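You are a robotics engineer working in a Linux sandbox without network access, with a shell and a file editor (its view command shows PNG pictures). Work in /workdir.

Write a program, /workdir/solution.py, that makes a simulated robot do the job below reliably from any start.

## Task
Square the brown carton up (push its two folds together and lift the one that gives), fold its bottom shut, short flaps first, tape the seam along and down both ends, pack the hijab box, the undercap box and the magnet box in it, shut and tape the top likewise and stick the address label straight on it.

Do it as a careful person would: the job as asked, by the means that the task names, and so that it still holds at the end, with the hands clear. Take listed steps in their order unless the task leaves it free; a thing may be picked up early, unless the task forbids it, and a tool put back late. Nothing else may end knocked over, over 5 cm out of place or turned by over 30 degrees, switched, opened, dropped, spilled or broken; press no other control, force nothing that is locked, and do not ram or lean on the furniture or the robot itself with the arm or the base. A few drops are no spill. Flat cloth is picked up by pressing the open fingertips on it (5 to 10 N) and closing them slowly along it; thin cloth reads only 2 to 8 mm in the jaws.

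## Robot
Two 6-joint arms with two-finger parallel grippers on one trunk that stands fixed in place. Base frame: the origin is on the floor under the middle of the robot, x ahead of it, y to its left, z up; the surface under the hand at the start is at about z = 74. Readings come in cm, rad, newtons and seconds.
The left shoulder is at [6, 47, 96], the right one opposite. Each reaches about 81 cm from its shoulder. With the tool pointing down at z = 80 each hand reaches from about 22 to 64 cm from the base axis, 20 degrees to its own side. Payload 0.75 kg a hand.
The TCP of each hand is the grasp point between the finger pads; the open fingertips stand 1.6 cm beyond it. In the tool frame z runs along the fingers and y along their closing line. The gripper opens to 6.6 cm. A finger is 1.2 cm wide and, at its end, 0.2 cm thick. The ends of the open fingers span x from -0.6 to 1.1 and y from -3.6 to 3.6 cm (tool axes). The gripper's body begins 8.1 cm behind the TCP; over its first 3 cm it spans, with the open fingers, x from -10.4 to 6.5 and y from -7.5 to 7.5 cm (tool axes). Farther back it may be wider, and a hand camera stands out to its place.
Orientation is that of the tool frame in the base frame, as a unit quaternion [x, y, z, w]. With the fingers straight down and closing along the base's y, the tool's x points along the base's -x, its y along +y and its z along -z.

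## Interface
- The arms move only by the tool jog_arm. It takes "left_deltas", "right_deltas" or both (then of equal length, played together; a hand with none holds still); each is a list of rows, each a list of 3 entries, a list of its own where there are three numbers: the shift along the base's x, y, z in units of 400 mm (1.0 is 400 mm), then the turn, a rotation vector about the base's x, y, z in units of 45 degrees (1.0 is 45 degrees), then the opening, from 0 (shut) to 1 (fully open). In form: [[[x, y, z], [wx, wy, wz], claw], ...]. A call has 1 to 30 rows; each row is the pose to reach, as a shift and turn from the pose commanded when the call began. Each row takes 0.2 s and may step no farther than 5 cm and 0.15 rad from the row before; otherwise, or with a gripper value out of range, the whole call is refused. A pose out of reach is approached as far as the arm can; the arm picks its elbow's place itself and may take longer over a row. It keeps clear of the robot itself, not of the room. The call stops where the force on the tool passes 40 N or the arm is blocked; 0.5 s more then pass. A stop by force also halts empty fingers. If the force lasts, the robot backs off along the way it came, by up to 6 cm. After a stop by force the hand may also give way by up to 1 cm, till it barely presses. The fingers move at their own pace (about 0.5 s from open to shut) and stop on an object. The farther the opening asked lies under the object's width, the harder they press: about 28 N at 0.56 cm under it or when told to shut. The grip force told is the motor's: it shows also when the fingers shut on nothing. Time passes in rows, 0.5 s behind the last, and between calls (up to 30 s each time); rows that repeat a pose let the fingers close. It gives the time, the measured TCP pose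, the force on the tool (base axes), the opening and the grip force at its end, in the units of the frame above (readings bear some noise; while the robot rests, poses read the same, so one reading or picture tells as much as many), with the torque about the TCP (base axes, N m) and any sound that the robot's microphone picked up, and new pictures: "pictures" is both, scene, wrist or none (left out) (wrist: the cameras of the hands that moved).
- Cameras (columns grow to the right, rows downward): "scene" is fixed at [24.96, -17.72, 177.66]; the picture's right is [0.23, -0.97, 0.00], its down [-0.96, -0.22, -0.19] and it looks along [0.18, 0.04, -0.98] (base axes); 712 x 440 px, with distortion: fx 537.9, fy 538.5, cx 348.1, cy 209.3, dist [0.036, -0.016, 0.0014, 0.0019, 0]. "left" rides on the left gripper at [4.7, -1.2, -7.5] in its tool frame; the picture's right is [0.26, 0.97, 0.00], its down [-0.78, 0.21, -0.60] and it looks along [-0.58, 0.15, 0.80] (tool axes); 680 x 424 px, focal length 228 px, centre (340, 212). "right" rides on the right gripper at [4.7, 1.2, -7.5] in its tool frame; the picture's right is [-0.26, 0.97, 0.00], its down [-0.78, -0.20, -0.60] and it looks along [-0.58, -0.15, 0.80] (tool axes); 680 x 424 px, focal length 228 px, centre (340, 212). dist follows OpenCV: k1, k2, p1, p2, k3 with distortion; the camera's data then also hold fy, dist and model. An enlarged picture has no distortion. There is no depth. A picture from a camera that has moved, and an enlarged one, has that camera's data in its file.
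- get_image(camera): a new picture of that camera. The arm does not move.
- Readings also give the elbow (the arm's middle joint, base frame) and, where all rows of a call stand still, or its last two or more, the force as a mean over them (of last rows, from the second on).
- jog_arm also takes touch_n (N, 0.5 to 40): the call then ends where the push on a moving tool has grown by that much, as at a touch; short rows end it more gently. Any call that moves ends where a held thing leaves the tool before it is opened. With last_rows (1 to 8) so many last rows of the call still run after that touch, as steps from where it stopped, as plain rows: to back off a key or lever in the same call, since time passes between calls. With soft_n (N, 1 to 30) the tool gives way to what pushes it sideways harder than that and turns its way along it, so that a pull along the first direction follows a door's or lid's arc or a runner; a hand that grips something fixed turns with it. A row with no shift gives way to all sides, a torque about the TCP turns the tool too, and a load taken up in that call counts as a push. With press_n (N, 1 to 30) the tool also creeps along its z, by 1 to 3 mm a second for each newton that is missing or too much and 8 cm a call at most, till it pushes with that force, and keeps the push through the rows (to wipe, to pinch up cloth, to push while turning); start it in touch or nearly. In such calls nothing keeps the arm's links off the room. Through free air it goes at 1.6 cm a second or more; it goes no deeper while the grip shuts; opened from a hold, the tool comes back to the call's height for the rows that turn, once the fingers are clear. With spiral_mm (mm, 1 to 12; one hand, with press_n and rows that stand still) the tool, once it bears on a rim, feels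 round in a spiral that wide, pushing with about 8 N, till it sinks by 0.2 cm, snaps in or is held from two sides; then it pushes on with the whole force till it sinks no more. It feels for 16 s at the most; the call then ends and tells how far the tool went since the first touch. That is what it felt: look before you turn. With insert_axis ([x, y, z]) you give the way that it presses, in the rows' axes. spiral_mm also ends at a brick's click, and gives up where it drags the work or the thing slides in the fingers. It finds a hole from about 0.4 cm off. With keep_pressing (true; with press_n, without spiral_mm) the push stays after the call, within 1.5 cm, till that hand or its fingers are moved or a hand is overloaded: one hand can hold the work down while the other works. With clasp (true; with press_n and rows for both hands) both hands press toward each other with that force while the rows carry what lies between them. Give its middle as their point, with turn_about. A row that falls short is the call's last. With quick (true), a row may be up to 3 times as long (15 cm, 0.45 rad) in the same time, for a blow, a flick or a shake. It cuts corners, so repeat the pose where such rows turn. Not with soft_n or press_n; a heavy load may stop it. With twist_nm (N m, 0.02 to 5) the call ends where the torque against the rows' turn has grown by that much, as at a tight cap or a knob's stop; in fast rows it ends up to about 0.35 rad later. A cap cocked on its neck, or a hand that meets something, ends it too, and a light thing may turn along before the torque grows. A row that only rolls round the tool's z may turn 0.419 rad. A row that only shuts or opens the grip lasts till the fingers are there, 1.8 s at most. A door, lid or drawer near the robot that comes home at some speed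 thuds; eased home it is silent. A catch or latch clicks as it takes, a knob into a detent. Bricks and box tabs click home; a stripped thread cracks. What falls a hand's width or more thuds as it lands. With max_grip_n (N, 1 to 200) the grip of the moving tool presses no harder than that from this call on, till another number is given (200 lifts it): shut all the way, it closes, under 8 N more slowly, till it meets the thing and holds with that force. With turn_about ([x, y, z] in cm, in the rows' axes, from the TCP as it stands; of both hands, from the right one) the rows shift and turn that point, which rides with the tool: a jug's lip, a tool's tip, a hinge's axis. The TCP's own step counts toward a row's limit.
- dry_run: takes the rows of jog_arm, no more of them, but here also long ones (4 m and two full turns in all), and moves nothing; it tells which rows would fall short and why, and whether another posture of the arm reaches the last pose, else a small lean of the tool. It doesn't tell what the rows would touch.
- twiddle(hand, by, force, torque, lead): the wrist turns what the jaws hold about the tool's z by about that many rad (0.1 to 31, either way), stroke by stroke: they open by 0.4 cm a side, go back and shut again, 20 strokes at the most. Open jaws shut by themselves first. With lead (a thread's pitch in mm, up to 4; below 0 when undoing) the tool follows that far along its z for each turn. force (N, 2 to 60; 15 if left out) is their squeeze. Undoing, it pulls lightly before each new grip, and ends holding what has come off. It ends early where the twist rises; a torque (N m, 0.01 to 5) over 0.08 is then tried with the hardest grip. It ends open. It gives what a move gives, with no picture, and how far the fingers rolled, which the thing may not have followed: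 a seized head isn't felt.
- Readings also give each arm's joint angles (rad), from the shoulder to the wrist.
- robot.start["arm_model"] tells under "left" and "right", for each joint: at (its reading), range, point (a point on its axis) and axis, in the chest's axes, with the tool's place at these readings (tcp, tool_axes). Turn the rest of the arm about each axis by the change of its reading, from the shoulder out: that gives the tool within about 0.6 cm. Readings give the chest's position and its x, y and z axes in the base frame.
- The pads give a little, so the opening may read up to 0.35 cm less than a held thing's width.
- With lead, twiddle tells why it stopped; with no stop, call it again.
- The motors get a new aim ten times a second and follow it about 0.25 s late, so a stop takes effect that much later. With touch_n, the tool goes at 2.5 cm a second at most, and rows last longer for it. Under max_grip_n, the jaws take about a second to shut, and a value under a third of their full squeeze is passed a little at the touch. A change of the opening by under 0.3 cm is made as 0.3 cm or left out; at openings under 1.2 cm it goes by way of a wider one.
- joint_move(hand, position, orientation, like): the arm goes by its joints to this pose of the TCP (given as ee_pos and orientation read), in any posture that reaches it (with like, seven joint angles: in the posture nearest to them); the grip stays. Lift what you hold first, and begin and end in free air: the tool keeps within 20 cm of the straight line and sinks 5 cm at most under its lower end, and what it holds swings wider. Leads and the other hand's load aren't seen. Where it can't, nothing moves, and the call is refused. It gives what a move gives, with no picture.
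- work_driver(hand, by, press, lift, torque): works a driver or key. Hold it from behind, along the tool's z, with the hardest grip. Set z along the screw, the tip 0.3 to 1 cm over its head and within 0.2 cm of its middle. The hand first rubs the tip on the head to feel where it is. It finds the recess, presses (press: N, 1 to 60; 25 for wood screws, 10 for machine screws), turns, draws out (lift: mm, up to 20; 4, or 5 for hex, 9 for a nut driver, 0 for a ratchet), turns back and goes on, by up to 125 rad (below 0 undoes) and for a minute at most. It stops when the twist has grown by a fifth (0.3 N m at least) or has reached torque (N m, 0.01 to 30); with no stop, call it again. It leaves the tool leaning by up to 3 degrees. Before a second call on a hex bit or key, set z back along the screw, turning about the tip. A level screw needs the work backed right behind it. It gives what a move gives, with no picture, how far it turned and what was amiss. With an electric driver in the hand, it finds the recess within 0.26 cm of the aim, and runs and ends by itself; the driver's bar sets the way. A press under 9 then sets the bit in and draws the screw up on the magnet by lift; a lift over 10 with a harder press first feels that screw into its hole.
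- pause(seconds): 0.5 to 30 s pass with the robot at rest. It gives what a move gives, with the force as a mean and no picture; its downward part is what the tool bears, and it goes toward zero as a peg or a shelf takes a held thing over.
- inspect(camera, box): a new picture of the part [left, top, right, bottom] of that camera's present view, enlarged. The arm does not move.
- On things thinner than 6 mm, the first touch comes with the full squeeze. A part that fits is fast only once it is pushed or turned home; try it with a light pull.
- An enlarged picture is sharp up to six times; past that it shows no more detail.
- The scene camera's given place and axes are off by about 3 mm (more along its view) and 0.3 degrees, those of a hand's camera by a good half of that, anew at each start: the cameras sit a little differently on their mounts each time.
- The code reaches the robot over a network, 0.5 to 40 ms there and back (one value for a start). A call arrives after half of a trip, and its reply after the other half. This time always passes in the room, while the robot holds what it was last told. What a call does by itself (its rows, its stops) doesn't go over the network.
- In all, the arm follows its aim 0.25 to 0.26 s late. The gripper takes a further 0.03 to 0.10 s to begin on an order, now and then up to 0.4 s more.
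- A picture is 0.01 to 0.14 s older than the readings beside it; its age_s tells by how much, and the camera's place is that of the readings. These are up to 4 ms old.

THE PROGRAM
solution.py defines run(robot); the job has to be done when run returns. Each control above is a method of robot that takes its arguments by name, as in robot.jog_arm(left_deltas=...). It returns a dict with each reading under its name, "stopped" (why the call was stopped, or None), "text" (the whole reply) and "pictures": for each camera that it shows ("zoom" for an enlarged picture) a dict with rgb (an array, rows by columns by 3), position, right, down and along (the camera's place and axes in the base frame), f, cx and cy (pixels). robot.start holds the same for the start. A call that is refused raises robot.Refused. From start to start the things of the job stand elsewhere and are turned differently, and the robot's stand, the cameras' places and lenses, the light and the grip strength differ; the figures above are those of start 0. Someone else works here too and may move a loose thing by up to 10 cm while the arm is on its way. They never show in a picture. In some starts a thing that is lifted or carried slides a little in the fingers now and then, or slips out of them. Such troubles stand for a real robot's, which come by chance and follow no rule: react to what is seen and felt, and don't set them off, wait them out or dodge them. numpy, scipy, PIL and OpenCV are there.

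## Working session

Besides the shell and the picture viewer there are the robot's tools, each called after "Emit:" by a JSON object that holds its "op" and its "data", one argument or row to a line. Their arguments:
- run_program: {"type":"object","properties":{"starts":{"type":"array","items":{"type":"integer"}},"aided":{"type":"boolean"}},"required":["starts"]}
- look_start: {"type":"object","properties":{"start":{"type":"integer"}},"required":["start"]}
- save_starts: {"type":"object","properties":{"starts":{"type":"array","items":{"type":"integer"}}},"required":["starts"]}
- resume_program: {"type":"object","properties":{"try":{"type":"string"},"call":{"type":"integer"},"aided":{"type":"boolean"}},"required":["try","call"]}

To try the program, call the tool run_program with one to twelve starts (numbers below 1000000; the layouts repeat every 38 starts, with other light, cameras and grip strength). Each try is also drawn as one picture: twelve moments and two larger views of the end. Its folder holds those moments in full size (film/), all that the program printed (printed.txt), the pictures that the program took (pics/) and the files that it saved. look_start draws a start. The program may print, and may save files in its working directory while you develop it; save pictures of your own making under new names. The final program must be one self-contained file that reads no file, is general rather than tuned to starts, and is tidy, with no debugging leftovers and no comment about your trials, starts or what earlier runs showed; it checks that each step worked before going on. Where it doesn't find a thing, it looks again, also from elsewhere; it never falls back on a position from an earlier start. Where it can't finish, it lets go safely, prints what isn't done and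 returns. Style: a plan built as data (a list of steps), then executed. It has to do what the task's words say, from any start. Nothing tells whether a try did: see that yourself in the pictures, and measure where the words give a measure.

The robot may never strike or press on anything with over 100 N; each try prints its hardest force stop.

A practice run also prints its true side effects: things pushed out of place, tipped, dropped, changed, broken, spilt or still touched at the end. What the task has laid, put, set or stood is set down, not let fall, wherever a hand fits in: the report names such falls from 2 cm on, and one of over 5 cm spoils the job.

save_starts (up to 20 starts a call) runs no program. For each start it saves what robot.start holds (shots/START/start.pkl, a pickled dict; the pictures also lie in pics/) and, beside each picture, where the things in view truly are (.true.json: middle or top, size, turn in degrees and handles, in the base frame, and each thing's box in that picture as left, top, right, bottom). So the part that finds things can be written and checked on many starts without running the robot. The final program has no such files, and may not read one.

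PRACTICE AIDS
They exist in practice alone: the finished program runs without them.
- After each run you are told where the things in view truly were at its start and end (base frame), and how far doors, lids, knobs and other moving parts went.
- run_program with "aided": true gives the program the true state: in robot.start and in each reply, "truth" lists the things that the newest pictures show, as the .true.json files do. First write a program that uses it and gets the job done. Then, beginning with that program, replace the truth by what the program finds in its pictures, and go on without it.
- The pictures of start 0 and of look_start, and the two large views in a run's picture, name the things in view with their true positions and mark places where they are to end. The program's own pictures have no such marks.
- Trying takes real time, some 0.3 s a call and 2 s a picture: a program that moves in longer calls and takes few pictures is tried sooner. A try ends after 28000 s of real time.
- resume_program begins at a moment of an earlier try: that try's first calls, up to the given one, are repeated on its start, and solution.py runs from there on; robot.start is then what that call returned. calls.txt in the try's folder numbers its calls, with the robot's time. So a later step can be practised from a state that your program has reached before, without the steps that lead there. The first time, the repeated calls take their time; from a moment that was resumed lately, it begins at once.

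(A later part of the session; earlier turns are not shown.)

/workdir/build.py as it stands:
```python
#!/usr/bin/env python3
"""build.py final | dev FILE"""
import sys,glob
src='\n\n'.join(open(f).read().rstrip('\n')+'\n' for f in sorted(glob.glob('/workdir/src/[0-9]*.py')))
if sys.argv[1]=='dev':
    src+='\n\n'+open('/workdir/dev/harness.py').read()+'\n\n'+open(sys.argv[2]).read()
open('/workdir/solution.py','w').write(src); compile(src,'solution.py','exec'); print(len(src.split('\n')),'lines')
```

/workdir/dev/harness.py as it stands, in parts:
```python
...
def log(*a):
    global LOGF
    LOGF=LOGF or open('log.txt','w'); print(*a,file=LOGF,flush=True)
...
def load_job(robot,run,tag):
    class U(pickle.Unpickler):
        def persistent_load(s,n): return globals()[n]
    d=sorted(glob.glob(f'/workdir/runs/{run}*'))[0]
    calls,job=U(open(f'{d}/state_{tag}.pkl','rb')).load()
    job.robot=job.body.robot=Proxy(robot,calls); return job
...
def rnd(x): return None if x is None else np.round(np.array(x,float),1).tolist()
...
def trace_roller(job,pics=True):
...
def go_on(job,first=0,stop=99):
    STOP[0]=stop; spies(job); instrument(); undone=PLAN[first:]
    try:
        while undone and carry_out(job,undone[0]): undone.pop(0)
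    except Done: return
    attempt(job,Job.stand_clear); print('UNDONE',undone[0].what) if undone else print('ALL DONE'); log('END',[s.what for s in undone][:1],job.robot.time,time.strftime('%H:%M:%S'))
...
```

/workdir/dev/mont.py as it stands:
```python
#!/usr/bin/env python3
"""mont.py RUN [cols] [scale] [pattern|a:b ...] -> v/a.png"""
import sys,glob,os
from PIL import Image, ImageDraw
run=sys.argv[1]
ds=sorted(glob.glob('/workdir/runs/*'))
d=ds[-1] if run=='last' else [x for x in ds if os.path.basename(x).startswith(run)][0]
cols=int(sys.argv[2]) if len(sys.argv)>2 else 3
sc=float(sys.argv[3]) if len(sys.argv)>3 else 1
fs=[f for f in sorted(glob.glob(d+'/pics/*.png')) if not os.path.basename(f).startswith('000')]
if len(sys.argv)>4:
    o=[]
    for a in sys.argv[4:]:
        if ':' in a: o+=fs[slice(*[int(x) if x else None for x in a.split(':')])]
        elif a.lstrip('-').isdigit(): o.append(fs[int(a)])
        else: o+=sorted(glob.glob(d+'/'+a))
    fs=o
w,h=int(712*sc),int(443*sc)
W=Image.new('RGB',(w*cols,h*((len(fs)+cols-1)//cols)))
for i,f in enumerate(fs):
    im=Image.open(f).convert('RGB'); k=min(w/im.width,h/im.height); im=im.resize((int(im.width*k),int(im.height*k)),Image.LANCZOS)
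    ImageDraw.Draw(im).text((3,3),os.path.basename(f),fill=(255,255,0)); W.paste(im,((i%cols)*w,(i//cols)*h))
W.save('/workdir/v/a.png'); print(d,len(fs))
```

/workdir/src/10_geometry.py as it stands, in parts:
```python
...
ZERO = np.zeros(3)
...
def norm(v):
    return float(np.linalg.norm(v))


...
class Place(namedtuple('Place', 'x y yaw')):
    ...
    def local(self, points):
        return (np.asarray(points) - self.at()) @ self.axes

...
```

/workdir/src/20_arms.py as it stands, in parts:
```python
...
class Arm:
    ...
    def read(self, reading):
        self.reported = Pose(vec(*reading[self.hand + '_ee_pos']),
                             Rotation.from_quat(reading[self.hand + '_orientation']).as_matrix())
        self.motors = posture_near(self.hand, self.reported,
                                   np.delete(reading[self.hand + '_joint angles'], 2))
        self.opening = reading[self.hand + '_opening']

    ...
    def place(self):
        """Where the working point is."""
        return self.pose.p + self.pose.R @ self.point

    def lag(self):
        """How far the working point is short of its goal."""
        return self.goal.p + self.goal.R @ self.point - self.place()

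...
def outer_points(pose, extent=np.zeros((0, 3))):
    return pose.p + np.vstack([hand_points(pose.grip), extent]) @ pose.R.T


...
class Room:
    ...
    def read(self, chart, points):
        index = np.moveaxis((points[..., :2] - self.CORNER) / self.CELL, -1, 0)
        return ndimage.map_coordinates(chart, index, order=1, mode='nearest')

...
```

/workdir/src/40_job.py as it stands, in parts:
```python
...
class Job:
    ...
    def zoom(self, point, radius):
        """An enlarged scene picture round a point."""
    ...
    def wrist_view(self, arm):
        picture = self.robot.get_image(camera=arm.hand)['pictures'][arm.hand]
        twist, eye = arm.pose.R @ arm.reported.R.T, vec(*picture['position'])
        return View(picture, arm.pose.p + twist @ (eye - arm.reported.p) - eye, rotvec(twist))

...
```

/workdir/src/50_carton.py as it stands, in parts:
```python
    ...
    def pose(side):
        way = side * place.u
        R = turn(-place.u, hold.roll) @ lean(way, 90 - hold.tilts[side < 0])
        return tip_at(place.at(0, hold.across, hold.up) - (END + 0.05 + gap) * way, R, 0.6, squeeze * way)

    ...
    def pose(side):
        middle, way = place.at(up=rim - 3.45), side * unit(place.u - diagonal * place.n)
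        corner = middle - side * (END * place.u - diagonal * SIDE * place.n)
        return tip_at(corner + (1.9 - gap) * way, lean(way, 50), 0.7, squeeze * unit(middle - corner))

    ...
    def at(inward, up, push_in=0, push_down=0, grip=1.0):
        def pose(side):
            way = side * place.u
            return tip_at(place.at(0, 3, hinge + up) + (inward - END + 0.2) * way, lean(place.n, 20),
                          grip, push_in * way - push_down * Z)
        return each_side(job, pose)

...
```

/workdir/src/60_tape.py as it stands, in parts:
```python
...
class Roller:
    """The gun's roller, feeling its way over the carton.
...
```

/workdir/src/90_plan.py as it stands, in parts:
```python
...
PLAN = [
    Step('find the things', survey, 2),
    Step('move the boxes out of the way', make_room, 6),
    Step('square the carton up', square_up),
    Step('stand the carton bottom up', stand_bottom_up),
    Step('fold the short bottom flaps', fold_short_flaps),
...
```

```bash
cd /workdir; cat src/20_arms.py
```

```text
# --------------------------------------------------------------------------------------------
# The arms
# --------------------------------------------------------------------------------------------

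TIP = 1.6
OPENING = 6.6
SHOULDER = {'left': vec(6, 47, 96), 'right': vec(6, -47, 96)}
MIRROR = {'left': -1, 'right': 1}
UPPER_ARM, FOREARM, WRIST_TO_TCP = vec(6, 0, 30), 30.0, 20.0
ARM_LENGTH = norm(UPPER_ARM) + FOREARM
JOINT_LOW = vec(-3.05, -1.81, 0.035, -3.05, -1.83, -3.05)
JOINT_HIGH = vec(3.05, 1.22, 3.10, 3.05, 2.19, 3.05)
WRIST_BEND = 4
FOLDED = vec(0.1, -0.35, 2.0)
RAISED = vec(-0.35, 1.3)

# The joints are soft: their stiffness (N cm/rad), how far friction and gravity leave them behind
# their command (rad), and how uncertain the torques are that follow from this (N cm).
STIFFNESS = vec(6000, 26500, 22700, 1200, 4000, 1000)
DRAG = vec(2.2, 10, 6, 3.5, 4, 3) / 1000
SAG = vec(0.5, -6, -3.5, 0, 0, 0) / 1000
TORQUE_NOISE = vec(15, 250, 140, 6, 15, 5)

# A pose of the TCP, the opening (0 to 1) and the force to exert there. None keeps what was.
Pose = namedtuple('Pose', 'p R grip push', defaults=(None,) * 4)


def tip_at(point, R, grip=None, push=None):
    return Pose(point - TIP * R[:, 2], R, grip, push)


def moved(pose, shift):
    return pose._replace(p=pose.p + shift)


def about_z(angle):
    sin, cos = math.sin(angle), math.cos(angle)
    return np.array([[cos, -sin, 0], [sin, cos, 0], [0, 0, 1]])


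def about_y(angle):
    sin, cos = math.sin(angle), math.cos(angle)
    return np.array([[cos, 0, sin], [0, 1, 0], [-sin, 0, cos]])


def chain(hand, q):
    """The TCP's pose at these joint angles, with each joint's axis and a point on it."""
    side, shoulder = MIRROR[hand], SHOULDER[hand]
    base = about_z(side * q[0])
    elbow = shoulder + base @ about_y(q[1]) @ UPPER_ARM
    forearm = base @ about_y(q[1] + q[2])
    wrist = elbow + FOREARM * forearm[:, 2]
    rolled = forearm @ about_z(side * q[3])
    R = rolled @ about_y(q[4]) @ about_z(side * q[5])
    axes = [side * Z, base[:, 1], base[:, 1], side * forearm[:, 2], rolled[:, 1], side * R[:, 2]]
    points = [shoulder, shoulder, elbow, wrist, wrist, wrist]
    return Pose(wrist + WRIST_TO_TCP * R[:, 2], R), np.array(axes), np.array(points)


def jacobian(hand, q, point=ZERO):
    """How a point of the tool (tool axes) moves and turns with the joints."""
    pose, axes, points = chain(hand, q)
    return np.vstack([np.cross(axes, pose.p + pose.R @ point - points).T, axes.T])


def slack(hand, pose):
    """How much farther the arm could stretch at this pose."""
    return ARM_LENGTH - norm(pose.p - WRIST_TO_TCP * pose.R[:, 2] - SHOULDER[hand])


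def within_reach(hand, pose, spare):
    """The pose, drawn toward the shoulder if the arm could not stretch that much farther."""
    inward = unit(SHOULDER[hand] - pose.p + WRIST_TO_TCP * pose.R[:, 2])
    return moved(pose, max(0.0, spare - slack(hand, pose)) * inward)


def postures(hand, pose):
    """The joint angles for a pose, with the wrist bent one way and the other."""
    wrist = pose.p - WRIST_TO_TCP * pose.R[:, 2] - SHOULDER[hand]
    upper, crook = norm(UPPER_ARM), math.atan2(UPPER_ARM[0], UPPER_ARM[2])
    swing, side = math.atan2(wrist[1], wrist[0]), MIRROR[hand]
    bend = math.acos(min(1.0, (wrist @ wrist - upper ** 2 - FOREARM ** 2) / (2 * upper * FOREARM)))
    lift = (math.atan2(norm(wrist[:2]), wrist[2]) - crook
            - math.atan2(FOREARM * math.sin(bend), upper + FOREARM * math.cos(bend)))
    M = (about_z(swing) @ about_y(lift + bend + crook)).T @ pose.R
    roll, spin = math.atan2(M[1, 2], M[0, 2]), math.atan2(M[2, 1], -M[2, 0])
    pitch = math.acos(min(1.0, max(-1.0, M[2, 2])))
    return [vec(side * swing, lift, bend + crook, side * wrap(roll + half, math.tau), sign * pitch,
                side * wrap(spin + half, math.tau)) for sign, half in ((1, 0), (-1, math.pi))]


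def posture_near(hand, pose, near):
    options = postures(hand, pose)
    for q in options:
        q[3::2] = near[3::2] + wrap(q[3::2] - near[3::2], math.tau)
    return min(options, key=lambda q: np.abs(q - near).sum())


def blend(a, b, share):
    R = matrix(share * rotvec(b.R @ a.R.T)) @ a.R
    push = None if a.push is None or b.push is None else a.push + share * (b.push - a.push)
    return Pose(a.p + share * (b.p - a.p), R, b.grip, push)


def steps_between(a, b, length, angle):
    return max(1, math.ceil(max(norm(b.p - a.p) / length, norm(rotvec(b.R @ a.R.T)) / angle) - 1e-6))


def best_posture(hand, path):
    """The posture to begin a path in, and how easily the arm follows it (over 0 if it can)."""
    poses = [path[0]]
    for a, b in zip(path, path[1:]):
        count = steps_between(a, b, 6, 0.2)
        poses += [blend(a, b, (i + 1) / count) for i in range(count)]
    reach = (min(slack(hand, pose) for pose in poses) - 3.5) / 10
    options = []
    for first in postures(hand, path[0]):
        Q = np.array(list(itertools.accumulate(poses, lambda q, pose: posture_near(hand, pose, q),
                                               initial=first)))
        margin = min((Q - JOINT_LOW).min(), (JOINT_HIGH - Q).min(),
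                     (Q[:, WRIST_BEND] * np.sign(first[WRIST_BEND])).min() - 0.1) - 0.08
        options.append((min(margin, 0.4) - 0.04 * np.abs(Q[:, 3]).mean(), margin, first))
    _, margin, first = max(options, key=lambda option: option[0])
    return first, min(reach, margin)


class Arm:
    """One arm: where it is meant to be, what it is told, and where it is."""

    def __init__(self, hand, reading):
        self.hand, self.offsets = hand, np.zeros(6)
        self.empty()
        self.relax()
        self.read(reading)
        self.restart(min(1.0, self.opening / OPENING))

    def empty(self):
        self.carry(TIP * Z, 0.0, ZERO, np.zeros((0, 3)))

    def carry(self, point, weight, centre, extent):
        """Notes the held thing: where it works, its weight and centre, and its outer points."""
        self.point, self.weight, self.centre, self.extent = point, weight, centre, extent

    def read(self, reading):
        self.reported = Pose(vec(*reading[self.hand + '_ee_pos']),
                             Rotation.from_quat(reading[self.hand + '_orientation']).as_matrix())
        self.motors = posture_near(self.hand, self.reported,
                                   np.delete(reading[self.hand + '_joint angles'], 2))
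        self.opening = reading[self.hand + '_opening']

    @property
    def joints(self):
        return self.motors + self.offsets

    @property
    def pose(self):
        return chain(self.hand, self.joints)[0]

    def restart(self, grip):
        """Takes the measured pose as the commanded one, which is roughly so after a stop."""
        self.told, self.goal = self.reported, self.pose._replace(grip=grip, push=ZERO)
        self.q, self.drag, self.told_exactly = self.joints, np.zeros(6), False

    def relax(self):
        """Forgets the corrections that were made to the commands."""
        self.bias, self.trim = SAG, np.zeros(6)

    def _holding_torque(self, q):
        return self.weight * jacobian(self.hand, q, self.centre)[2]

    def aim(self, goal):
        """The command that brings the soft arm to a goal and makes it push there."""
        q = posture_near(self.hand, goal, self.q)
        self.drag = np.clip(self.drag + (q - self.q) / 0.003, -1, 1)
        self.q, self.goal = q, goal
        torque = goal.push @ jacobian(self.hand, q, self.point)[:3] + self._holding_torque(q)
        lead = DRAG * (1 + self.weight / 12) * self.drag + self.bias + torque / STIFFNESS
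        motors = chain(self.hand, q - self.offsets)[0]
        lead = self.trim + jacobian(self.hand, q - self.offsets) @ lead
        return within_reach(self.hand, Pose(motors.p + lead[:3], matrix(lead[3:]) @ motors.R, goal.grip), 2)

    def at(self, place, R, grip=None, push=None):
        """The pose that puts the working point at a place."""
        return Pose(place - R @ self.point, R, grip, push)

    def place(self):
        """Where the working point is."""
        return self.pose.p + self.pose.R @ self.point

    def lag(self):
        """How far the working point is short of its goal."""
        return self.goal.p + self.goal.R @ self.point - self.place()

    def correct(self):
        """Takes up what the arm falls short by in free air."""
        shift = np.clip(self.goal.p - self.pose.p, -1.5, 1.5)
        twist = np.clip(rotvec(self.goal.R @ self.pose.R.T), -0.06, 0.06)
        self.trim = self.trim + 0.8 * np.r_[shift, twist]

    def force(self, free=None):
        """The force on the working point, from how far the joints yield.

        free is a direction in which the force is known to be small.
        """
        q, told = self.joints, posture_near(self.hand, self.told, self.motors)
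        yielded = self.motors - told + SAG + DRAG * self.drag
        torque = (STIFFNESS * yielded + self._holding_torque(q)) / TORQUE_NOISE
        lever = jacobian(self.hand, q, self.point)[:3].T / TORQUE_NOISE[:, None]
        if free is not None:
            lever, torque = np.vstack([lever, free / 1.5]), np.r_[torque, 0]
        return np.linalg.lstsq(lever, torque, rcond=None)[0]

    def give(self, direction):
        """How far the working point yields to one newton."""
        lever = direction @ jacobian(self.hand, self.q, self.point)[:3]
        return float((lever ** 2 / STIFFNESS).sum())


def hand_points(grip):
    """Points on the outside of a hand (tool axes): fingers, rail, camera, bracket and wrist."""
    half = grip * OPENING / 2
    points = [(x * (0.6 + 0.34 * back), y * min(half + 0.2 + 0.5 * back, 6.5), TIP - back)
              for back in (0, 1.2, 2.5, 4, 6.5) for x in (-1, 0, 1) for y in (-1, 1)]
    points += [(x, y, z) for x in (-2, 2) for y in (-7.5, -4, 0, 4, 7.5) for z in (-8.1, -11.1)]
    points += [(x, y, z) for x in (-10.4, -7) for y in (-2.2, 0, 2.2) for z in (-8.1, -10, -12)]
    points += [(6.5, y, z) for y in (-2.5, 0, 2.5) for z in (-6.8, -9.5)]
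    points += [(x, y, z) for x in (-3.5, 3.5) for y in (-3.5, 3.5) for z in (-15, -19, -23)]
    return np.array(points, float)


def outer_points(pose, extent=np.zeros((0, 3))):
    return pose.p + np.vstack([hand_points(pose.grip), extent]) @ pose.R.T


def sweep(hand, start, end, lift):
    """Poses along a straight line of the joints, with the arm raised in between."""
    shares = np.linspace(0, 1, 8 + math.ceil(np.abs(end - start).sum() / 0.02))[:, None]
    line = start + shares * (end - start)
    line[:, 1:3] += lift * np.clip(5 * np.minimum(shares, 1 - shares), 0, 1) * (RAISED - line[:, 1:3])
    poses = [chain(hand, q)[0] for q in line]
    kept = poses[:1]
    for pose, following in zip(poses[1:], poses[2:]):
        if steps_between(kept[-1], following, 4.4, 0.135) > 1:
            kept.append(pose)
    return kept[1:] + poses[-1:]


class Body:
    """Both arms, moved together."""

    def __init__(self, robot, room):
        self.robot, self.room = robot, room
        self.left, self.right = self.arms = Arm('left', robot.start), Arm('right', robot.start)
        self.heard = ''

    def _take(self, reading):
        self.heard += ''.join(line for line in reading['text'].splitlines() if line.startswith('heard'))
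        for arm in self.arms:
            arm.read(reading)

    def _jog(self, commands, goals, options):
        """Plays the commands for these goals. Gives the goals to go on with, and why they stopped."""
        rows = {arm.hand + '_deltas': [[((c.p - arm.told.p) / 40).tolist(),
                                        (rotvec(c.R @ arm.told.R.T) / (math.pi / 4)).tolist(),
                                        float(np.clip(c.grip, 0, 1))] for c in path]
                for arm, path in commands.items()}
        reading = self.robot.jog_arm(**rows, **options)
        self._take(reading)
        for arm, path in commands.items():
            arm.told = path[-1]
        if reading['stopped']:
            for arm in self.arms:
                arm.restart(arm.goal.grip)
            lost = re.search(r'row (\d+) \((\w+) hand\): the held thing left', reading['stopped'])
            if lost and not len(getattr(self, lost[2]).extent):
                # The open fingers have only come off something that they touched.
                return goals[int(lost[1]) - 1:], None
            return [], reading['stopped']
        short = re.search(r'out of reach.*?row (\d+)(?:.*?short by ([\d.]+) cm and ([\d.]+) rad)?', reading['text'])
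        if not short:
            return [], None
        for arm, goal in goals[int(short[1]) - 1].items():
            arm.told, arm.told_exactly = arm.aim(goal._replace(p=arm.pose.p, R=arm.pose.R)), False
        slight = short[2] and float(short[2]) < 1 and float(short[3]) < 0.08
        return goals[int(short[1]):], None if slight else 'a pose was out of reach'

    def move(self, waypoints, speed=4.0, spin=0.12, hold=0, may_stop=False, **options):
        """Follows straight lines through waypoints, each a pose for every arm that moves.

        speed and spin are cm and rad to a row. Tells whether the arms got to the end.
        """
        arms = list(waypoints[0])
        last, goals = {arm: arm.goal for arm in arms}, []
        for waypoint in waypoints:
            full = {arm: Pose(*(old if new is None else new
                                for old, new in zip(last[arm], waypoint[arm]))) for arm in arms}
            count = max(max(steps_between(last[arm], full[arm], speed, spin),
                            math.ceil(norm(full[arm].push - last[arm].push) / 2.5)) for arm in arms)
            goals += [{arm: blend(last[arm], full[arm], (i + 1) / count) for arm in arms}
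                      for i in range(count)]
            last = full
        goals += [last] * hold
        self.heard = ''
        while goals:
            commands, rows = {arm: [arm.told] for arm in arms}, []
            while goals and len(rows) < 25 and all(
                    norm(rotvec(goals[0][arm].R @ arm.told.R.T)) < 2.7 for arm in arms):
                aims = {arm: arm.aim(goal) for arm, goal in goals[0].items()}
                count = max(steps_between(commands[arm][-1], aims[arm], 4.9, 0.148) for arm in arms)
                rows += [goals.pop(0)] * count
                for arm, path in commands.items():
                    path += [blend(path[-1], aims[arm], (i + 1) / count) for i in range(count)]
            left_over, why = self._jog({arm: path[1:] for arm, path in commands.items()}, rows, options)
            if why and may_stop:
                return False
            if why:
                raise Trouble(f'the arm stopped ({why})')
            goals = left_over + goals
        return True

    def go(self, arm, *poses, **options):
        return self.move([{arm: pose} for pose in poses], **options)

    def shift(self, arm, by, **options):
        return self.go(arm, Pose(arm.goal.p + by), **options)

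    def wait(self, seconds):
        self._take(self.robot.pause(seconds=seconds))

    def settle(self, *arms, times=1):
        """Brings arms that are in free air onto their goals."""
        for _ in range(times):
            for arm in arms:
                arm.correct()
            self.move([{arm: Pose() for arm in arms}])
        for arm in arms:
            arm.correct()

    def touch_down(self, arms, depth, step):
        """Lowers the hands step by step, each until it bears on something."""
        for _ in range(round(depth / step)):
            free = [arm for arm in arms if arm.lag()[2] > -0.38]
            if free:
                self.move([{arm: Pose(arm.goal.p - step * Z) for arm in free}])

    def level(self, arm, tolerance=0.06):
        """Works the arm through its friction to just the height of its goal."""
        for _ in range(8):
            short = arm.goal.p[2] - arm.pose.p[2]
            if abs(short) < tolerance:
                return
            change = np.r_[np.linalg.solve(jacobian(arm.hand, arm.q)[:3, :3], short * Z), ZERO]
            reverses = (change * arm.drag < 0) & (np.abs(change) > 0.001)
            arm.drag = np.where(reverses, np.sign(change) / 2, arm.drag)
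            arm.bias = arm.bias + change
            self.go(arm, Pose())

    def set_joints(self, arm, motors):
        """Commands the joints themselves, after which the commanded pose is known exactly."""
        pose = chain(arm.hand, motors)[0]
        reading = self.robot.joint_move(hand=arm.hand, position=pose.p.tolist(),
                                        orientation=Rotation.from_matrix(pose.R).as_quat().tolist(),
                                        like=np.insert(motors, 2, 0).tolist())
        self._take(reading)
        arm.restart(arm.goal.grip)
        if reading['stopped']:
            raise Trouble(f"the arm stopped ({reading['stopped']})")
        arm.told, arm.told_exactly = pose, True

    def flip_wrist(self, arm):
        """Bends a nearly straight wrist over to its other side, which jogging cannot do."""
        motors = arm.q - arm.offsets
        motors[WRIST_BEND] *= -1
        self.set_joints(arm, motors)

    def _route(self, arm, end, grip):
        """The lowest sweep to a posture that keeps the hand and its load clear of the room."""
        def clearance(pose):
            points = outer_points(pose._replace(grip=grip), arm.extent)
            return min(self.room.clearance(points), points[:, 2].min() - TABLE)

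        wanted = np.clip(0.8 * min(clearance(arm.goal), clearance(chain(arm.hand, end)[0])), 1, 3)
        routes = []
        for lift in (0, 0.15, 0.3, 0.5, 0.8):
            poses = sweep(arm.hand, arm.q, end, lift)
            lacking = sum(max(0.0, wanted - clearance(pose)) for pose in poses)
            routes.append((lacking + lift, poses))
            if not lacking:
                break
        return [pose._replace(grip=grip, push=ZERO) for pose in min(routes, key=lambda r: r[0])[1]]

    def _sweep(self, ends, grips):
        routes = {arm: self._route(arm, end, grips[arm]) for arm, end in ends.items()}
        for arm in ends:
            arm.relax()
        self.move([{arm: route[min(i, len(route) - 1)] for arm, route in routes.items()}
                   for i in range(max(map(len, routes.values())))], speed=4.5, spin=0.14)

    def travel(self, waypoints):
        """Swings the arms through free air to the first waypoint, in postures that suit them all."""
        ends, grips, folded = {}, {}, {}
        for arm, first in waypoints[0].items():
            ends[arm], ease = best_posture(arm.hand, [waypoint[arm] for waypoint in waypoints])
            if ease < -0.2:
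                raise Trouble(f'the {arm.hand} arm cannot reach that')
            grips[arm] = arm.goal.grip if first.grip is None else first.grip
            bend = arm.q[WRIST_BEND]
            if bend * ends[arm][WRIST_BEND] < 0:
                rolls = ends[arm] if bend > 0 else arm.q
                folded[arm] = np.r_[FOLDED, rolls[3], 0.3 * np.sign(bend), rolls[5]]
        if folded:
            self._sweep(folded, grips)
        for arm in folded:
            self.flip_wrist(arm)
        self._sweep(ends, grips)
        for arm, end in ends.items():
            if np.abs(arm.joints - end).max() > 0.5:
                raise Trouble(f'the {arm.hand} arm took another posture')
            if not arm.told_exactly:
                goal = arm.goal
                self.set_joints(arm, arm.motors + SAG)
                self.go(arm, goal)
            arm.correct()

    def reach(self, arm, *poses):
        self.travel([{arm: pose} for pose in poses])


Block = namedtuple('Block', 'place length width height')


def block_distance(block, points):
    local = block.place.local(points)
    beyond = np.stack([np.abs(local[..., 0]) - block.length / 2,
                       np.abs(local[..., 1]) - block.width / 2, local[..., 2] - block.height], -1)
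    return np.linalg.norm(np.maximum(beyond, 0), axis=-1) + np.minimum(beyond.max(axis=-1), 0)


class Room:
    """What stands in the hands' way: known things as blocks, and other clutter as maps."""

    CORNER, CELLS, CELL = vec(15, -85), (150, 300), 0.5
    LOW, TALL = 4.5, 30.0
    UNSEEN = {'unseen near': Block(Place(55, 0, 0), 60, 180, 9.5),
              'unseen far': Block(Place(75, 0, 0), 28, 180, TALL)}

    def __init__(self):
        self.blocks = {'platform': Block(Place(0, 0, 0), 42, 140, 10.5), **self.UNSEEN}
        self.edge = 25.0
        self.clutter, self.free = {}, np.zeros(self.CELLS)

    def cells(self):
        index = np.moveaxis(np.indices(self.CELLS), 0, -1)
        return np.dstack([self.CORNER + self.CELL * index, np.full(self.CELLS, TABLE)])

    def chart(self, low, tall, free):
        """Takes the cells that hold low or tall clutter, and those that are free."""
        self.clutter = {height: self.CELL * np.maximum(ndimage.distance_transform_edt(~mask) - 0.8, 0)
                        for height, mask in ((self.LOW, low), (self.TALL, tall)) if mask.any()}
        self.free = self.CELL * ndimage.distance_transform_edt(free)

    def read(self, chart, points):
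        index = np.moveaxis((points[..., :2] - self.CORNER) / self.CELL, -1, 0)
        return ndimage.map_coordinates(chart, index, order=1, mode='nearest')

    def elbow_room(self, points):
        """How far points lie inside the free part of the table."""
        return self.read(self.free, points)

    def distances(self, points, without=()):
        """How far points are from everything on the table but the things named."""
        found = [np.hypot(self.read(chart, points), np.maximum(points[..., 2] - TABLE - height, 0))
                 for height, chart in self.clutter.items()]
        found += [block_distance(block, points) for name, block in self.blocks.items()
                  if name not in without]
        return np.min(found, axis=0)

    def clearance(self, points, without=()):
        return float(self.distances(points, without).min())
```

```bash
cd /workdir; ./gl 163_start16 258 345; cat dev/harness.py | head -150
```

```text
298 [15.5 0 1] -32 0 at [15.5 0.3 1.1] F [-0.1 0.3 1.5]   
300 [14.7 0 -5] -32 0 at [14.8 0.1 -4.9] F [0.1 1.1 0.8]   
301 [12.5 0 -5] -32 3.5 at [13 0.2 -4.9] F [4.9 0.1 3] pry 1  
302 [12.5 0 -3.2] -32 3.9 at [12.3 0.2 -2.6] F [4.4 1.1 1.8] pry 1  rip
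303 [12.5 0 -1.4] -32 3.6 at [12.6 0.1 -1] F [4.6 0.9 2.4] pry 2  rip
304 [12.8 0.3 2.6] -28 0 at [12.1 0.5 3.1] F [0.3 0.5 1.9]   
305 [8.3 0.6 2.6] 0 0 at [8.8 0.2 2.4] F [-0.1 1.1 -0.8]   
306 [8.3 0.6 2.6] 0 0 at [8.6 0.5 2.2] F [0.1 2.3 -2.4]   
307 [8.3 0.6 1.2] 3 6.5 at [9 0.4 1.8] F [0.3 0.7 5.1]   rip
308 [8.3 0.6 1.2] 3 11.2 at [9.1 -0.4 1.1] F [0.2 0.3 7]   
309 [8.3 0.6 1.2] 3 11.2 at [9.1 -0.4 1.2] F [0.3 -0.8 8.5]   
310 [8.3 0.6 1.2] 3 10.2 at [9.1 -0.4 1.2] F [0.8 -0.7 9.2]   
311 [8.3 0.6 1.2] 3 8.4 at [8.6 -0.3 1.2] F [0.9 -1 7.9]   rip
312 [5.5 0.3 1.2] 3 8.1 at [5.7 -0.5 1.2] F [0.9 -0.9 7.6]   
313 [2.8 0.1 1.2] 3 8.1 at [2.6 -0.6 1.2] F [0.8 -0.5 7.4]   rip
318 [0 0 1.2] 3 8.4 at [-0.2 -0.8 1.2] F [0.7 -0.6 7.8]   rip
319 [-3 -0.1 1.2] 3 8 at [-3.2 -0.4 1.1] F [0.8 -0.1 6]   rip
320 [-6.1 -0.2 1.2] 3 9.1 at [-6.1 -0.5 1.2] F [0.8 0 7.1]   
321 [-9.1 -0.3 1.2] 3 9.4 at [-9.3 -0.5 1.2] F [0.7 -0.1 7.9]   
322 [-10.1 0 2.8] 10 0 at [-8.6 -0.4 2.6] F [0.1 0.3 2.3]   
323 [-13.3 0 2] 50 0 at [-11.9 0.4 3.4] F [-0.5 0.8 2]   
324 [-13.4 0 -2.1] 56 0 at [-12.7 0.4 -0.6] F [-1.9 0.4 2.6]   snap rip
325 [-13.4 0 -2.1] 56 0 at [-12.7 0.2 -1.7] F [-0.6 0.7 2.2]   
326 [-13.4 0 -2.1] 56 0 at [-13.2 0 -2.1] F [-0.5 1 1.9]   
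327 [-12.5 0 -2.1] 56 3.8 at [-12.6 0.3 -2.5] F [-6 -0.1 3.4] pry -3  rip
328 [-12.5 0 -3.3] 54 3.4 at [-12.4 0.1 -3.4] F [-5.7 -0.2 3.7] pry -6  
329 [-12.5 0 -4.2] 46 3.4 at [-12.4 0.3 -4] F [-7 0.1 4.8] pry -7  rip snap
330 [-15 0 -4.2] 46 0 at [-13.3 -0.6 -4.5] F [-0.7 0.6 2.6] pry -7  
import pickle,time,json,sys,traceback,os,glob
np.set_printoptions(precision=2, suppress=True, linewidth=160)
LOGF=None
def log(*a):
    global LOGF
    LOGF=LOGF or open('log.txt','w'); print(*a,file=LOGF,flush=True)
class Proxy:
    def __init__(s,robot,calls=0): s._r=robot; s.start=robot.start; s.Refused=robot.Refused; s.calls=calls; s.truth={}; s.time=robot.start.get('time',0); s._note(robot.start)
    def _note(s,r):
        if r.get('truth'):
            s.newest=r['truth']
            for t in r['truth']: s.truth[t['name']]=dict(t,call=s.calls)
        s.time=r.get('time',s.time)
    def __getattr__(s,name):
        f=getattr(s._r,name)
        def call(**k):
            s.calls+=1; r=f(**k); s._note(r)
            x=' | '.join(l for l in r['text'].split('\n') if l and not l.startswith(('time','left_','right_','chest','left joints allow','right joints allow','stop')))
            if k.get('max_grip_n') and 'right_deltas' in k: log('   grip',r['right_gripper_force'],r['right_opening'])
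            if name in('jog_arm','joint_move','pause') and (r.get('stopped') or x): log(f'   !! call {s.calls}',r.get('stopped') or '',x[:200])
            return r
        return call
def pack_state(o):
    return o
def save_job(job,tag):
    r=job.robot; job.robot=job.body.robot=None; wm=job.body.__dict__.pop('move',None)
    mod=sys.modules.get(Job.__module__)
    try:
        import io
        class P(pickle.Pickler):
            def persistent_id(s,o):
                if isinstance(o,type) and globals().get(o.__name__) is o and o.__module__==Job.__module__: return o.__name__
                if callable(o) and getattr(o,'__name__',None) and globals().get(o.__name__) is o and getattr(o,'__module__',None)==Job.__module__: return o.__name__
        with open(f'state_{tag}.pkl','wb') as f: P(f).dump((r.calls,job))
    finally:
        job.robot=job.body.robot=r
        if wm: job.body.move=wm
    log(f'== saved {tag} call {r.calls} t={r.time:.0f}')
def load_job(robot,run,tag):
    class U(pickle.Unpickler):
        def persistent_load(s,n): return globals()[n]
    d=sorted(glob.glob(f'/workdir/runs/{run}*'))[0]
    calls,job=U(open(f'{d}/state_{tag}.pkl','rb')).load()
    job.robot=job.body.robot=Proxy(robot,calls); return job
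def tr(job,name):
    return job.robot.truth.get(name)

def truth_carton(job):
    o={t['name'][13:] or 'front wall':t for t in job.robot.newest if t['name'].startswith('brown') and 'centre' in t}
    ang={''.join(w[0] for w in k.split()):round(t['now']) for k,t in o.items() if 'now' in t}
    P=None; f=o.get('front wall')
    if f and f['centre'][2]<75: P=Place(*f['centre'][:2],f['yaw'])
    elif f and job.carton:
        yaw=job.carton.yaw+wrap(f['yaw']-job.carton.yaw,180); c=vec(*f['centre']); n=heading(yaw+90)
        P=Place(*(c+n*7.55*np.sign((job.carton.at()-c)@n))[:2],yaw)
    return P,ang,f and (f['centre'][2],f['tilt'])
def spy(name,show):
    f=globals()[name]
    def g(*a,**k):
        t=time.time(); r=f(*a,**k); log('  ',name,show(r,*a),f'{time.time()-t:.1f}s'); return r
    g.__name__=name; globals()[name]=g
JOB=[None]
def rnd(x): return None if x is None else np.round(np.array(x,float),1).tolist()
def keep(kind,view,**k):
    job=JOB[0]; os.makedirs('views',exist_ok=True)
    pickle.dump(dict(kind=kind,rgb=view.rgb,eye=view.eye,axes=view.axes,focal=view.focal,centre=view.centre,lens=view.lens,balance=view.balance,truth=job.robot.newest,**k),open(f'views/{job.robot.calls:04d}_{kind}.pkl','wb'))
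def spies(job):
    JOB[0]=job
    def tc(): P,a,z=truth_carton(job); return f'TRUE {rnd(P)} {a} {z}'
    def flat(r,view,*a): return f'{rnd(r)} TRUE {rnd(truth_carton(job)[0])}'
    def lying(r,view,guess,reach,angles): keep('lying',view,guess=tuple(guess),reach=reach,angles=list(angles),true=rnd(truth_carton(job)[0])); return f'{r and (rnd(r[0]),r[1])} {tc()}'
    def standing(r,view,rim,guess,flaps,reach): keep('standing',view,rim=rim,guess=tuple(guess),flaps=tuple(flaps),reach=reach,true=rnd(truth_carton(job)[0])); return f'{r and (rnd(r[0]),tuple(r[1]))} {tc()}'
    spy('fit_flat_carton',flat); spy('fit_lying_carton',lying); spy('fit_standing_carton',standing)
def steps(job,*fs):
    for f in fs:
        name=getattr(f,'__name__',None) or f.func.__name__
        log('>>',name,f'call {job.robot.calls} t={job.robot.time:.0f}')
        try: f(job)
        except Exception as e:
            log(traceback.format_exc()[-700:]); print('FAILED',name,repr(e)); save_job(job,'fail'); return False
        save_job(job,f'{job.robot.calls}')
    return True
def watch(job,fn):
    m=job.body.move
    def move(*a,**k):
        r=m(*a,**k); fn(); return r
    job.body.move=move
def wrist_zoom(job,arm,point,px=60):
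    v=job.wrist_view(arm); c=v.project(point); b=np.r_[c-(px*1.6,px),c+(px*1.6,px)]; b=np.clip(b,0,np.r_[v.size,v.size])
    job.robot.inspect(camera=arm.hand,box=b.round().astype(int).tolist())
class Done(Exception): pass

def walls(job):
    return {''.join(w[0] for w in (t['name'][13:] or 'f w').split()):(rnd(t['centre']),round(t.get('yaw',0)),round(t.get('tilt',0)),round(t.get('now',0))) for t in job.robot.newest if t['name'].startswith('brown') and 'centre' in t and ('wall' in t['name'] or t['name']=='brown carton')}
def chop(job,fn,n=3):
    m=job.body.move
    def move(w,**k):
        r=True
        for i in range(0,len(w),n):
            r=m(w[i:i+n],**k); fn()
            if not r: break
        return r
    job.body.move=move
def nosweep(job):
    s=job.body._sweep
    def sweep_(*a):
        m=job.body.__dict__.pop('move',None); s(*a)
        if m: job.body.move=m
    job.body._sweep=sweep_
def roller_true(job,place,top):
    t=next((t for t in job.robot.newest if t['name']=='red tape gun'),None)
    if not t or not t.get('handles'): return None
    c=vec(*t['centre']); d=unit(c-vec(*t['handles'][0])); n=place.n; w=unit(-n+d*(d@n)); a=turn(w,-10.9)@d; l=np.cross(w,a)
    return rnd(place.local(c+14.2*a-5*l)-top*Z),round(math.degrees(math.asin(a@place.u))),round(math.degrees(math.asin(a@n)))
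def trace_roller(job,pics=True):
    g=Roller.go
    def go(s,tilt,point,push=ZERO):
        r=g(s,tilt,point,push); t=''
        if pics:
            job.robot.get_image(camera='scene'); P,ang,_=truth_carton(job); P=P or s.place
            t=f"TRUE {roller_true(job,P,s.top)}"
        log('   go',job.robot.calls,rnd(point),tilt,round(norm(push),1),'at',rnd(s.at()),'lead',rnd(s.lead),'pt',rnd(s.arm.point-(GUN_ROLLER-GUN_HOLD.p)@GUN_HOLD.R),'F',rnd(s.force()),'pry',round(s.twist),t,job.body.heard)
        return r
    Roller.go=go
    si=Roller.sight
    def sight(s): p=s.at(); si(s); log('   sight was',rnd(p),'now',rnd(s.at()),'TRUE',roller_true(s.job,truth_carton(s.job)[0] or s.place,s.top))
    Roller.sight=sight
def eye_at(job,arm,eye,target,px=None):
    best=max((best_posture(arm.hand,[p])[1],i,p) for i,top in enumerate((Z,X,-X,Y,-Y,-Z+0.01*X)) for p in [camera_pose(arm.hand,eye,target,top)._replace(grip=1)] if job.room.clearance(outer_points(p))>1.5 and outer_points(p)[:,2].min()>TABLE+1.5)
    log('eye',best[:2]); job.body.reach(arm,best[2]); job.body.go(arm,Pose())
    if px: wrist_zoom(job,arm,target,px)
    else: job.wrist_view(arm)
def show_tape(job):
    top=job.rim+.2; P=job.carton
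    job.stand_clear(); job.zoom(P.at(0,0,top),10)
    for arm,s in((job.left,-1),(job.right,1)):
        if not len(arm.extent): eye_at(job,arm,P.at(s*24,0,top+8),P.at(s*11.3,0,top-2),90)
    job.stand_clear()

def truth_box(job,box):
    t=next((t for t in job.robot.newest if t['name']==box.name),None)
    return t and (rnd(t['centre']),t['yaw'],t.get('tilt'))
def instrument():
    global attempt, carry_out
    att,co=attempt,carry_out
    def attempt(job,action):
        def logged(job):
            try: action(job)
            except Exception as e:
                log(f'XX call {job.robot.calls}',repr(e),' < '.join(f'{f.name}:{f.lineno}' for f in traceback.extract_tb(e.__traceback__)[:0:-1][:5])); raise
```

```bash
cd /workdir; ls runs/163_start16 runs/163_start16/pics | tr '\n' ' ' | cut -c1-3000; ./lg 163_start16 170 | sed -n '/>> 6/,$p' | grep -v "^   go" | head -40
```

```text
runs/163_start16: calls.txt film film.png log.txt pics printed.txt solution.py state_s0.pkl state_s1.pkl state_s2.pkl state_s3.pkl state_s4.pkl state_s5.pkl state_s6.pkl views  runs/163_start16/pics: 000_left.json 000_left.png 000_right.json 000_right.png 000_scene.json 000_scene.png 007_scene.json 007_scene.png 013_zoom.json 013_zoom.png 019_zoom.json 019_zoom.png 026_zoom.json 026_zoom.png 033_zoom.json 033_zoom.png 036_zoom.json 036_zoom.png 044_zoom.json 044_zoom.png 047_zoom.json 047_zoom.png 051_zoom.json 051_zoom.png 057_zoom.json 057_zoom.png 063_zoom.json 063_zoom.png 068_scene.json 068_scene.png 071_scene.json 071_scene.png 073_scene.json 073_scene.png 074_scene.json 074_scene.png 075_zoom.json 075_zoom.png 076_scene.json 076_scene.png 077_zoom.json 077_zoom.png 078_scene.json 078_scene.png 079_zoom.json 079_zoom.png 081_scene.json 081_scene.png 083_scene.json 083_scene.png 084_zoom.json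 084_zoom.png 085_scene.json 085_scene.png 086_zoom.json 086_zoom.png 087_scene.json 087_scene.png 088_zoom.json 088_zoom.png 098_scene.json 098_scene.png 099_zoom.json 099_zoom.png 100_scene.json 100_scene.png 101_zoom.json 101_zoom.png 102_scene.json 102_scene.png 103_zoom.json 103_zoom.png 108_left.json 108_left.png 113_left.json 113_left.png 117_left.json 117_left.png 127_left.json 127_left.png 133_left.json 133_left.png 136_left.json 136_left.png 147_left.json 147_left.png 153_left.json 153_left.png 156_left.json 156_left.png 164_scene.json 164_scene.png 165_zoom.json 165_zoom.png 166_scene.json 166_scene.png 167_zoom.json 167_zoom.png 168_scene.json 168_scene.png 169_zoom.json 169_zoom.png 171_scene.json 171_scene.png 174_scene.json 174_scene.png 179_scene.json 179_scene.png 182_scene.json 182_scene.png 187_scene.json 187_scene.png 191_scene.json 191_scene.png 208_zoom.json 208_zoom.png 219_zoom.json 219_zoom.png 220_zoom.json 220_zoom.png 225_scene.json 225_scene.png 239_zoom.json 239_zoom.png 240_zoom.json 240_zoom.png 243_scene.json 243_scene.png 258_zoom.json 258_zoom.png 259_zoom.json 259_zoom.png 261_scene.json 261_scene.png 288_zoom.json 288_zoom.png 289_zoom.json 289_zoom.png 293_scene.json 293_scene.png 304_zoom.json 304_zoom.png 306_scene.json 306_scene.png 311_right.json 311_right.png 317_right.json 317_right.png 321_scene.json 321_scene.png 328_right.json 328_right.png 330_zoom.json 330_zoom.png 369_right.json 369_right.png 378_zoom.json 378_zoom.png 379_zoom.json 379_zoom.png 380_zoom.json 380_zoom.png 381_zoom.json 381_zoom.png 382_zoom.json 382_zoom.png 384_scene.json 384_scene.png 389_right.json 389_right.png 395_right.json 395_right.png 398_scene.json 398_scene.png 405_right.json 405_right.png 407_zoom.json 407_zoom.png 444_right.json 444_right.png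 454_zoom.json 454_zoom.png 455_zoom.json 455_zoom.png 456_zoom.json 456_zoom.png 457_zoom.json 457_zoom.png 458_zoom.json 458_zoom.png 462_scene.json 462_scene.png 474_zoom.json 474_zoom.png 476_scene.json 476_scene.png 481_right.json 481_right.png 487_right.json 487_right.png 490_scene.
>> 6 tape the bottom call 258 t=498
   stand ([36.6 -6.5 -52.2] (50 85 50 85 0)) TRUE [36.2 -5.9 -51] {fbf: 53 rbf: 93 rw: 88 bbf: 53} (86.6 90)
   confirm [0.1 0 0] -1 0.56 0.55
   squeeze 5 missing -0.8 F [-2.2 2.1 -0.9] [3.7 -4.6 -1.1] lag [0 0.4] give 0.07 0.42
   stand ([37.3 -15.5 -46.5] (50 85 50 85 0)) TRUE [36.9 -15.3 -47] {fbf: 53 rbf: 93 rw: 87 bbf: 53 lbf: 92 ftf: 1} (86.6 90)
   grip 10.2 2.24
   grip 31.7 2.18
   gun hold True [0.7 0 -0.2] 0.2 2.18
   gun_sits_well True TRUE droop 1 centre [0.4 0.4 3] handle [-9 -1.3 2.9]
   confirm [0.2 0.1 0] 0 0.56 0.59
   gun hold True [0.3 0 0.2] 4.1 2.18
   gun_sits_well True TRUE droop 1 centre [0.3 -0.2 2.5] handle [-9.1 -1.9 2.4]
   sight score 0.85 [-0.6 0.8 0] -6.7
   sight was [15.5 0.3 1.1] now [15.5 1.1 1.1] TRUE ([15.1 1.5 0.9] -34 4)
   !! call 324  heard: snap rip
   !! call 329  heard: rip snap
   gun hold True [0.5 0 -0.4] 6.5 2.18
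   gun_sits_well True TRUE droop 3 centre [0.5 0.4 3.2] handle [-8.9 -1.4 2.6]
   grip 10.5 2.21
   grip 0.1 5.88
   stand ([37 -15.5 -46.2] (90 90 90 90 0)) TRUE [36.8 -15.3 -46] {fbf: 90 rbf: 93 rw: 87 bbf: 90 lbf: 92 ftf: 1} (86.6 90)
   tape [##....################ #.#..#################]
XX call 346 Trouble(the tape does not cover the seam and both ends) tape_seam:2291
   stand ([37 -15.5 -46.3] (90 90 90 90 0)) TRUE [36.8 -15.3 -46] {fbf: 90 rbf: 93 rw: 87 bbf: 90 lbf: 92 ftf: 1} (86.6 90)
   tape [##....################ #.#..#################]
   stand ([36.9 -15.7 -47] (0 90 50 90 0)) TRUE [36.8 -15.3 -46] {fbf: 90 rbf: 93 rw: 87 bbf: 90 lbf: 92 ftf: 1} (86.6 90)
   grip 9.8 2.24
   grip 31.5 2.18
   gun hold True [0.6 0 -0.2] 0.1 2.18
   gun_sits_well True TRUE droop 1 centre [0.6 0.4 3] handle [-8.9 -1.3 2.9]
   confirm [-0 0.2 0] 0 0.52 0.51
   gun hold True [0.3 0 0.2] 2 2.18
   gun_sits_well True TRUE droop 0 centre [0.6 -0.2 2.2] handle [-8.8 -1.9 2.2]
   sight score 0.86 [-0.7 0.8 0] -6.3
   sight was [15.6 0.4 1.1] now [15.6 1.1 1.1] TRUE ([14.9 1.1 0.8] -34 5)
   !! call 397  heard: snap
   !! call 403  heard: snap
   gun hold True [0.3 0 0.1] 2.9 2.18
   gun_sits_well True TRUE droop 3 centre [0.9 0.4 3] handle [-8.5 -1.4 2.4]
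   grip 10.1 2.18
```

```bash
cd /workdir; python dev/mont.py 163_start16 2 1.0 pics/379_zoom.png pics/455_zoom.png
```

```text
/workdir/runs/163_start16 2
```

View /workdir/v/a.png

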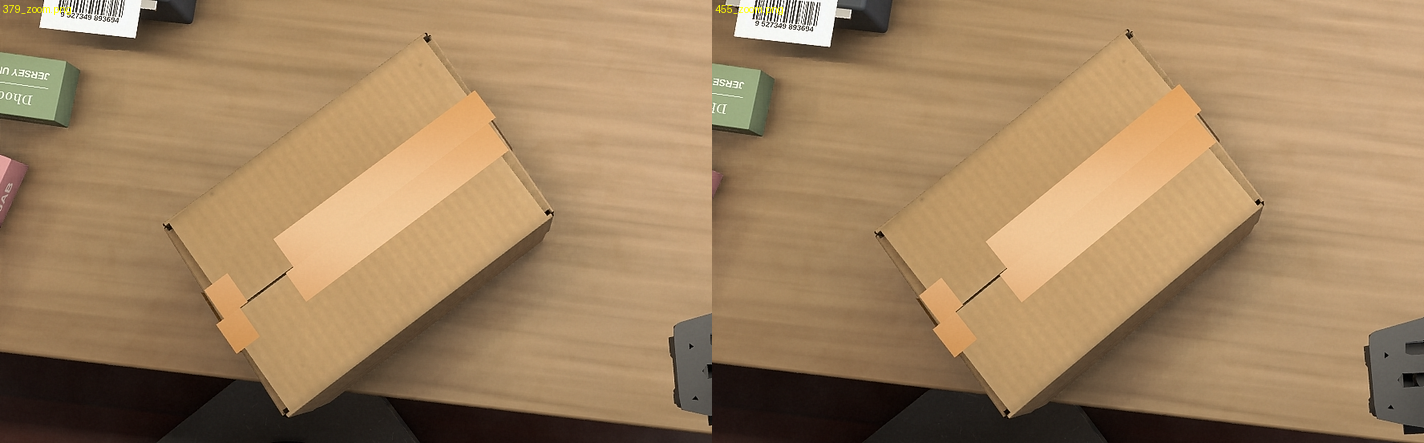

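```bash
cd /workdir; cat > dev/r11.py <<'E'
def run(robot):
    run_,idx,*more=open('/workdir/dev/which.txt').read().split(); idx=int(idx)
    job=load_job(robot,run_,f's{idx}'); trace_roller(job,True)
    g=Roller.go
    def go(s,tilt,point,push=ZERO):
        r=g(s,tilt,point,push)
        if point[0]<1 and point[0]>-13.35:
            L=job.left; c=job.carton
            log('   left',rnd(c.local(L.place())),'lag',rnd(L.lag()@c.axes),'z',rnd(L.pose.R[:,2]@c.axes),'x',rnd(L.pose.R[:,0]@c.axes),'gap',round(float(np.linalg.norm(outer_points(L.pose._replace(grip=0))[:,None]-outer_points(job.right.pose._replace(grip=.3),job.right.extent)[None],axis=2).min()),1))
            job.zoom(c.at(-4,3,job.rim+8),20); job.wrist_view(L)
        return r
    Roller.go=go
    PLAN[idx]=PLAN[idx]._replace(tries=1)
    go_on(job,idx,idx+1)
E
python build.py dev dev/r11.py; echo 163_start16 6 > dev/which.txt; grep -n "" runs/163_start16/calls.txt | sed -n '255,262p' | cut -c1-150
```

```text
3128 lines
255:255 491.9 s jog_arm
256:256 495.2 s jog_arm
257:257 497.9 s jog_arm
258:258 497.9 s inspect
259:259 500.8 s inspect
260:260 508.2 s jog_arm
261:261 509.7 s joint_move
262:262 513.1 s jog_arm
```

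Emit:
{"op": "resume_program", "data": {
  "try": "163_start16",
  "call": 258,
  "aided": true
}}

```text
start 16: the program ran to its end; ended at 653 s after 137 calls; force stops 0; side effects: none; picture: runs/170_start16/film.png
truly, at the start (base frame, cm): brown carton middle [44.2, -25.1, 74.2], turned -90.0 degrees; hijab box middle [41.6, -7.5, 75.9], turned 8.0 degrees; brown carton inside top [39.7, -25.1, 81.8], turned -90.0 degrees; undercap box middle [36.0, 6.8, 75.7], turned -3.0 degrees; magnet box middle [42.9, 17.3, 75.3], turned 164.0 degrees; address label middle [56.0, 9.0, 81.5], turned -90.0 degrees; brown carton back wall middle [44.3, -40.1, 75.1], turned to 178.0 degrees (shut 90.0, open 0.0); brown carton back top flap middle [53.2, -40.0, 75.1], turned to 0.0 degrees (shut 90.0, open 0.0); brown carton front top flap middle [53.1, -25.0, 74.2], turned to 0.0 degrees (shut 90.0, open 0.0); brown carton back bottom flap middle [35.4, -40.1, 75.1], turned to 0.0 degrees (shut 90.0, open 0.0); brown carton left wall middle [44.2, -21.6, 74.8], turned to 2.0 degrees (shut 90.0, open 0.0); brown carton left top flap middle [52.6, -21.5, 74.8], turned to 0.0 degrees (shut 90.0, open 0.0); brown carton front bottom flap middle [35.3, -25.1, 74.2], turned to 0.0 degrees (shut 90.0, open 0.0); rung bracket middle [32.5, 25.5, 76.1], turned -94.0 degrees; rung bracket middle [38.3, 25.5, 76.1], turned -90.0 degrees; brown carton left bottom flap middle [35.7, -21.6, 74.8], turned to 0.0 degrees (shut 90.0, open 0.0)
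truly, at the end (base frame, cm): brown carton middle [32.6, -21.3, 86.6], turned -44.0 degrees; hijab box middle [34.4, 19.0, 75.9], turned -15.0 degrees; brown carton inside top [38.0, -15.9, 91.1], turned -44.0 degrees; undercap box middle [46.3, 16.9, 75.7], turned 88.0 degrees; magnet box middle [57.2, 20.4, 75.3], turned 88.0 degrees; address label middle [56.0, 9.0, 81.5], turned -90.0 degrees; rung bracket middle [32.5, 25.5, 76.1], turned -94.0 degrees; rung bracket middle [38.3, 25.5, 76.1], turned -90.0 degrees; rung middle [46.5, 35.5, 75.9], turned 0.0 degrees; rung middle [46.5, 40.3, 75.9], turned 0.0 degrees; rung middle [46.5, 30.7, 75.9], turned 0.0 degrees; rung bracket middle [44.1, 25.5, 76.1], turned -86.0 degrees; rung rest middle [46.5, 35.5, 75.0], turned -90.0 degrees; red tape gun middle [48.2, -61.3, 76.9], turned 10.0 degrees; rung bracket middle [49.9, 25.5, 76.1], turned -94.0 degrees; rung bracket middle [55.7, 25.5, 76.1], turned -90.0 degrees
truly, parts that move: brown carton back wall turns from 90 (shut) to 0 (open) degrees: 178 at the start, 45 to 178 on the way, 92.5 at the end; brown carton back top flap turns from 90 (shut) to 0 (open) degrees: 0 at the start, -0.3 to 2.4 on the way, 2 at the end; brown carton front top flap turns from 90 (shut) to 0 (open) degrees: 0 at the start, -0.3 to 5.1 on the way, 1.2 at the end; brown carton back bottom flap turns from 90 (shut) to 0 (open) degrees: 0 at the start, -1.5 to 90.4 on the way, 90.3 at the end; brown carton left wall turns from 90 (shut) to 0 (open) degrees: 2 at the start, 2 to 135 on the way, 87.5 at the end; brown carton left top flap turns from 90 (shut) to 0 (open) degrees: 0 at the start, 0 to 0 on the way, -0 at the end; brown carton front bottom flap turns from 90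 (shut) to 0 (open) degrees: 0 at the start, -1.5 to 90.4 on the way, 90.3 at the end; brown carton left bottom flap turns from 90 (shut) to 0 (open) degrees: 0 at the start, 0 to 152.1 on the way, 92 at the end
Trying to tape the bottom: the tape does not cover the seam and both ends.
UNDONE tape the bottom
```

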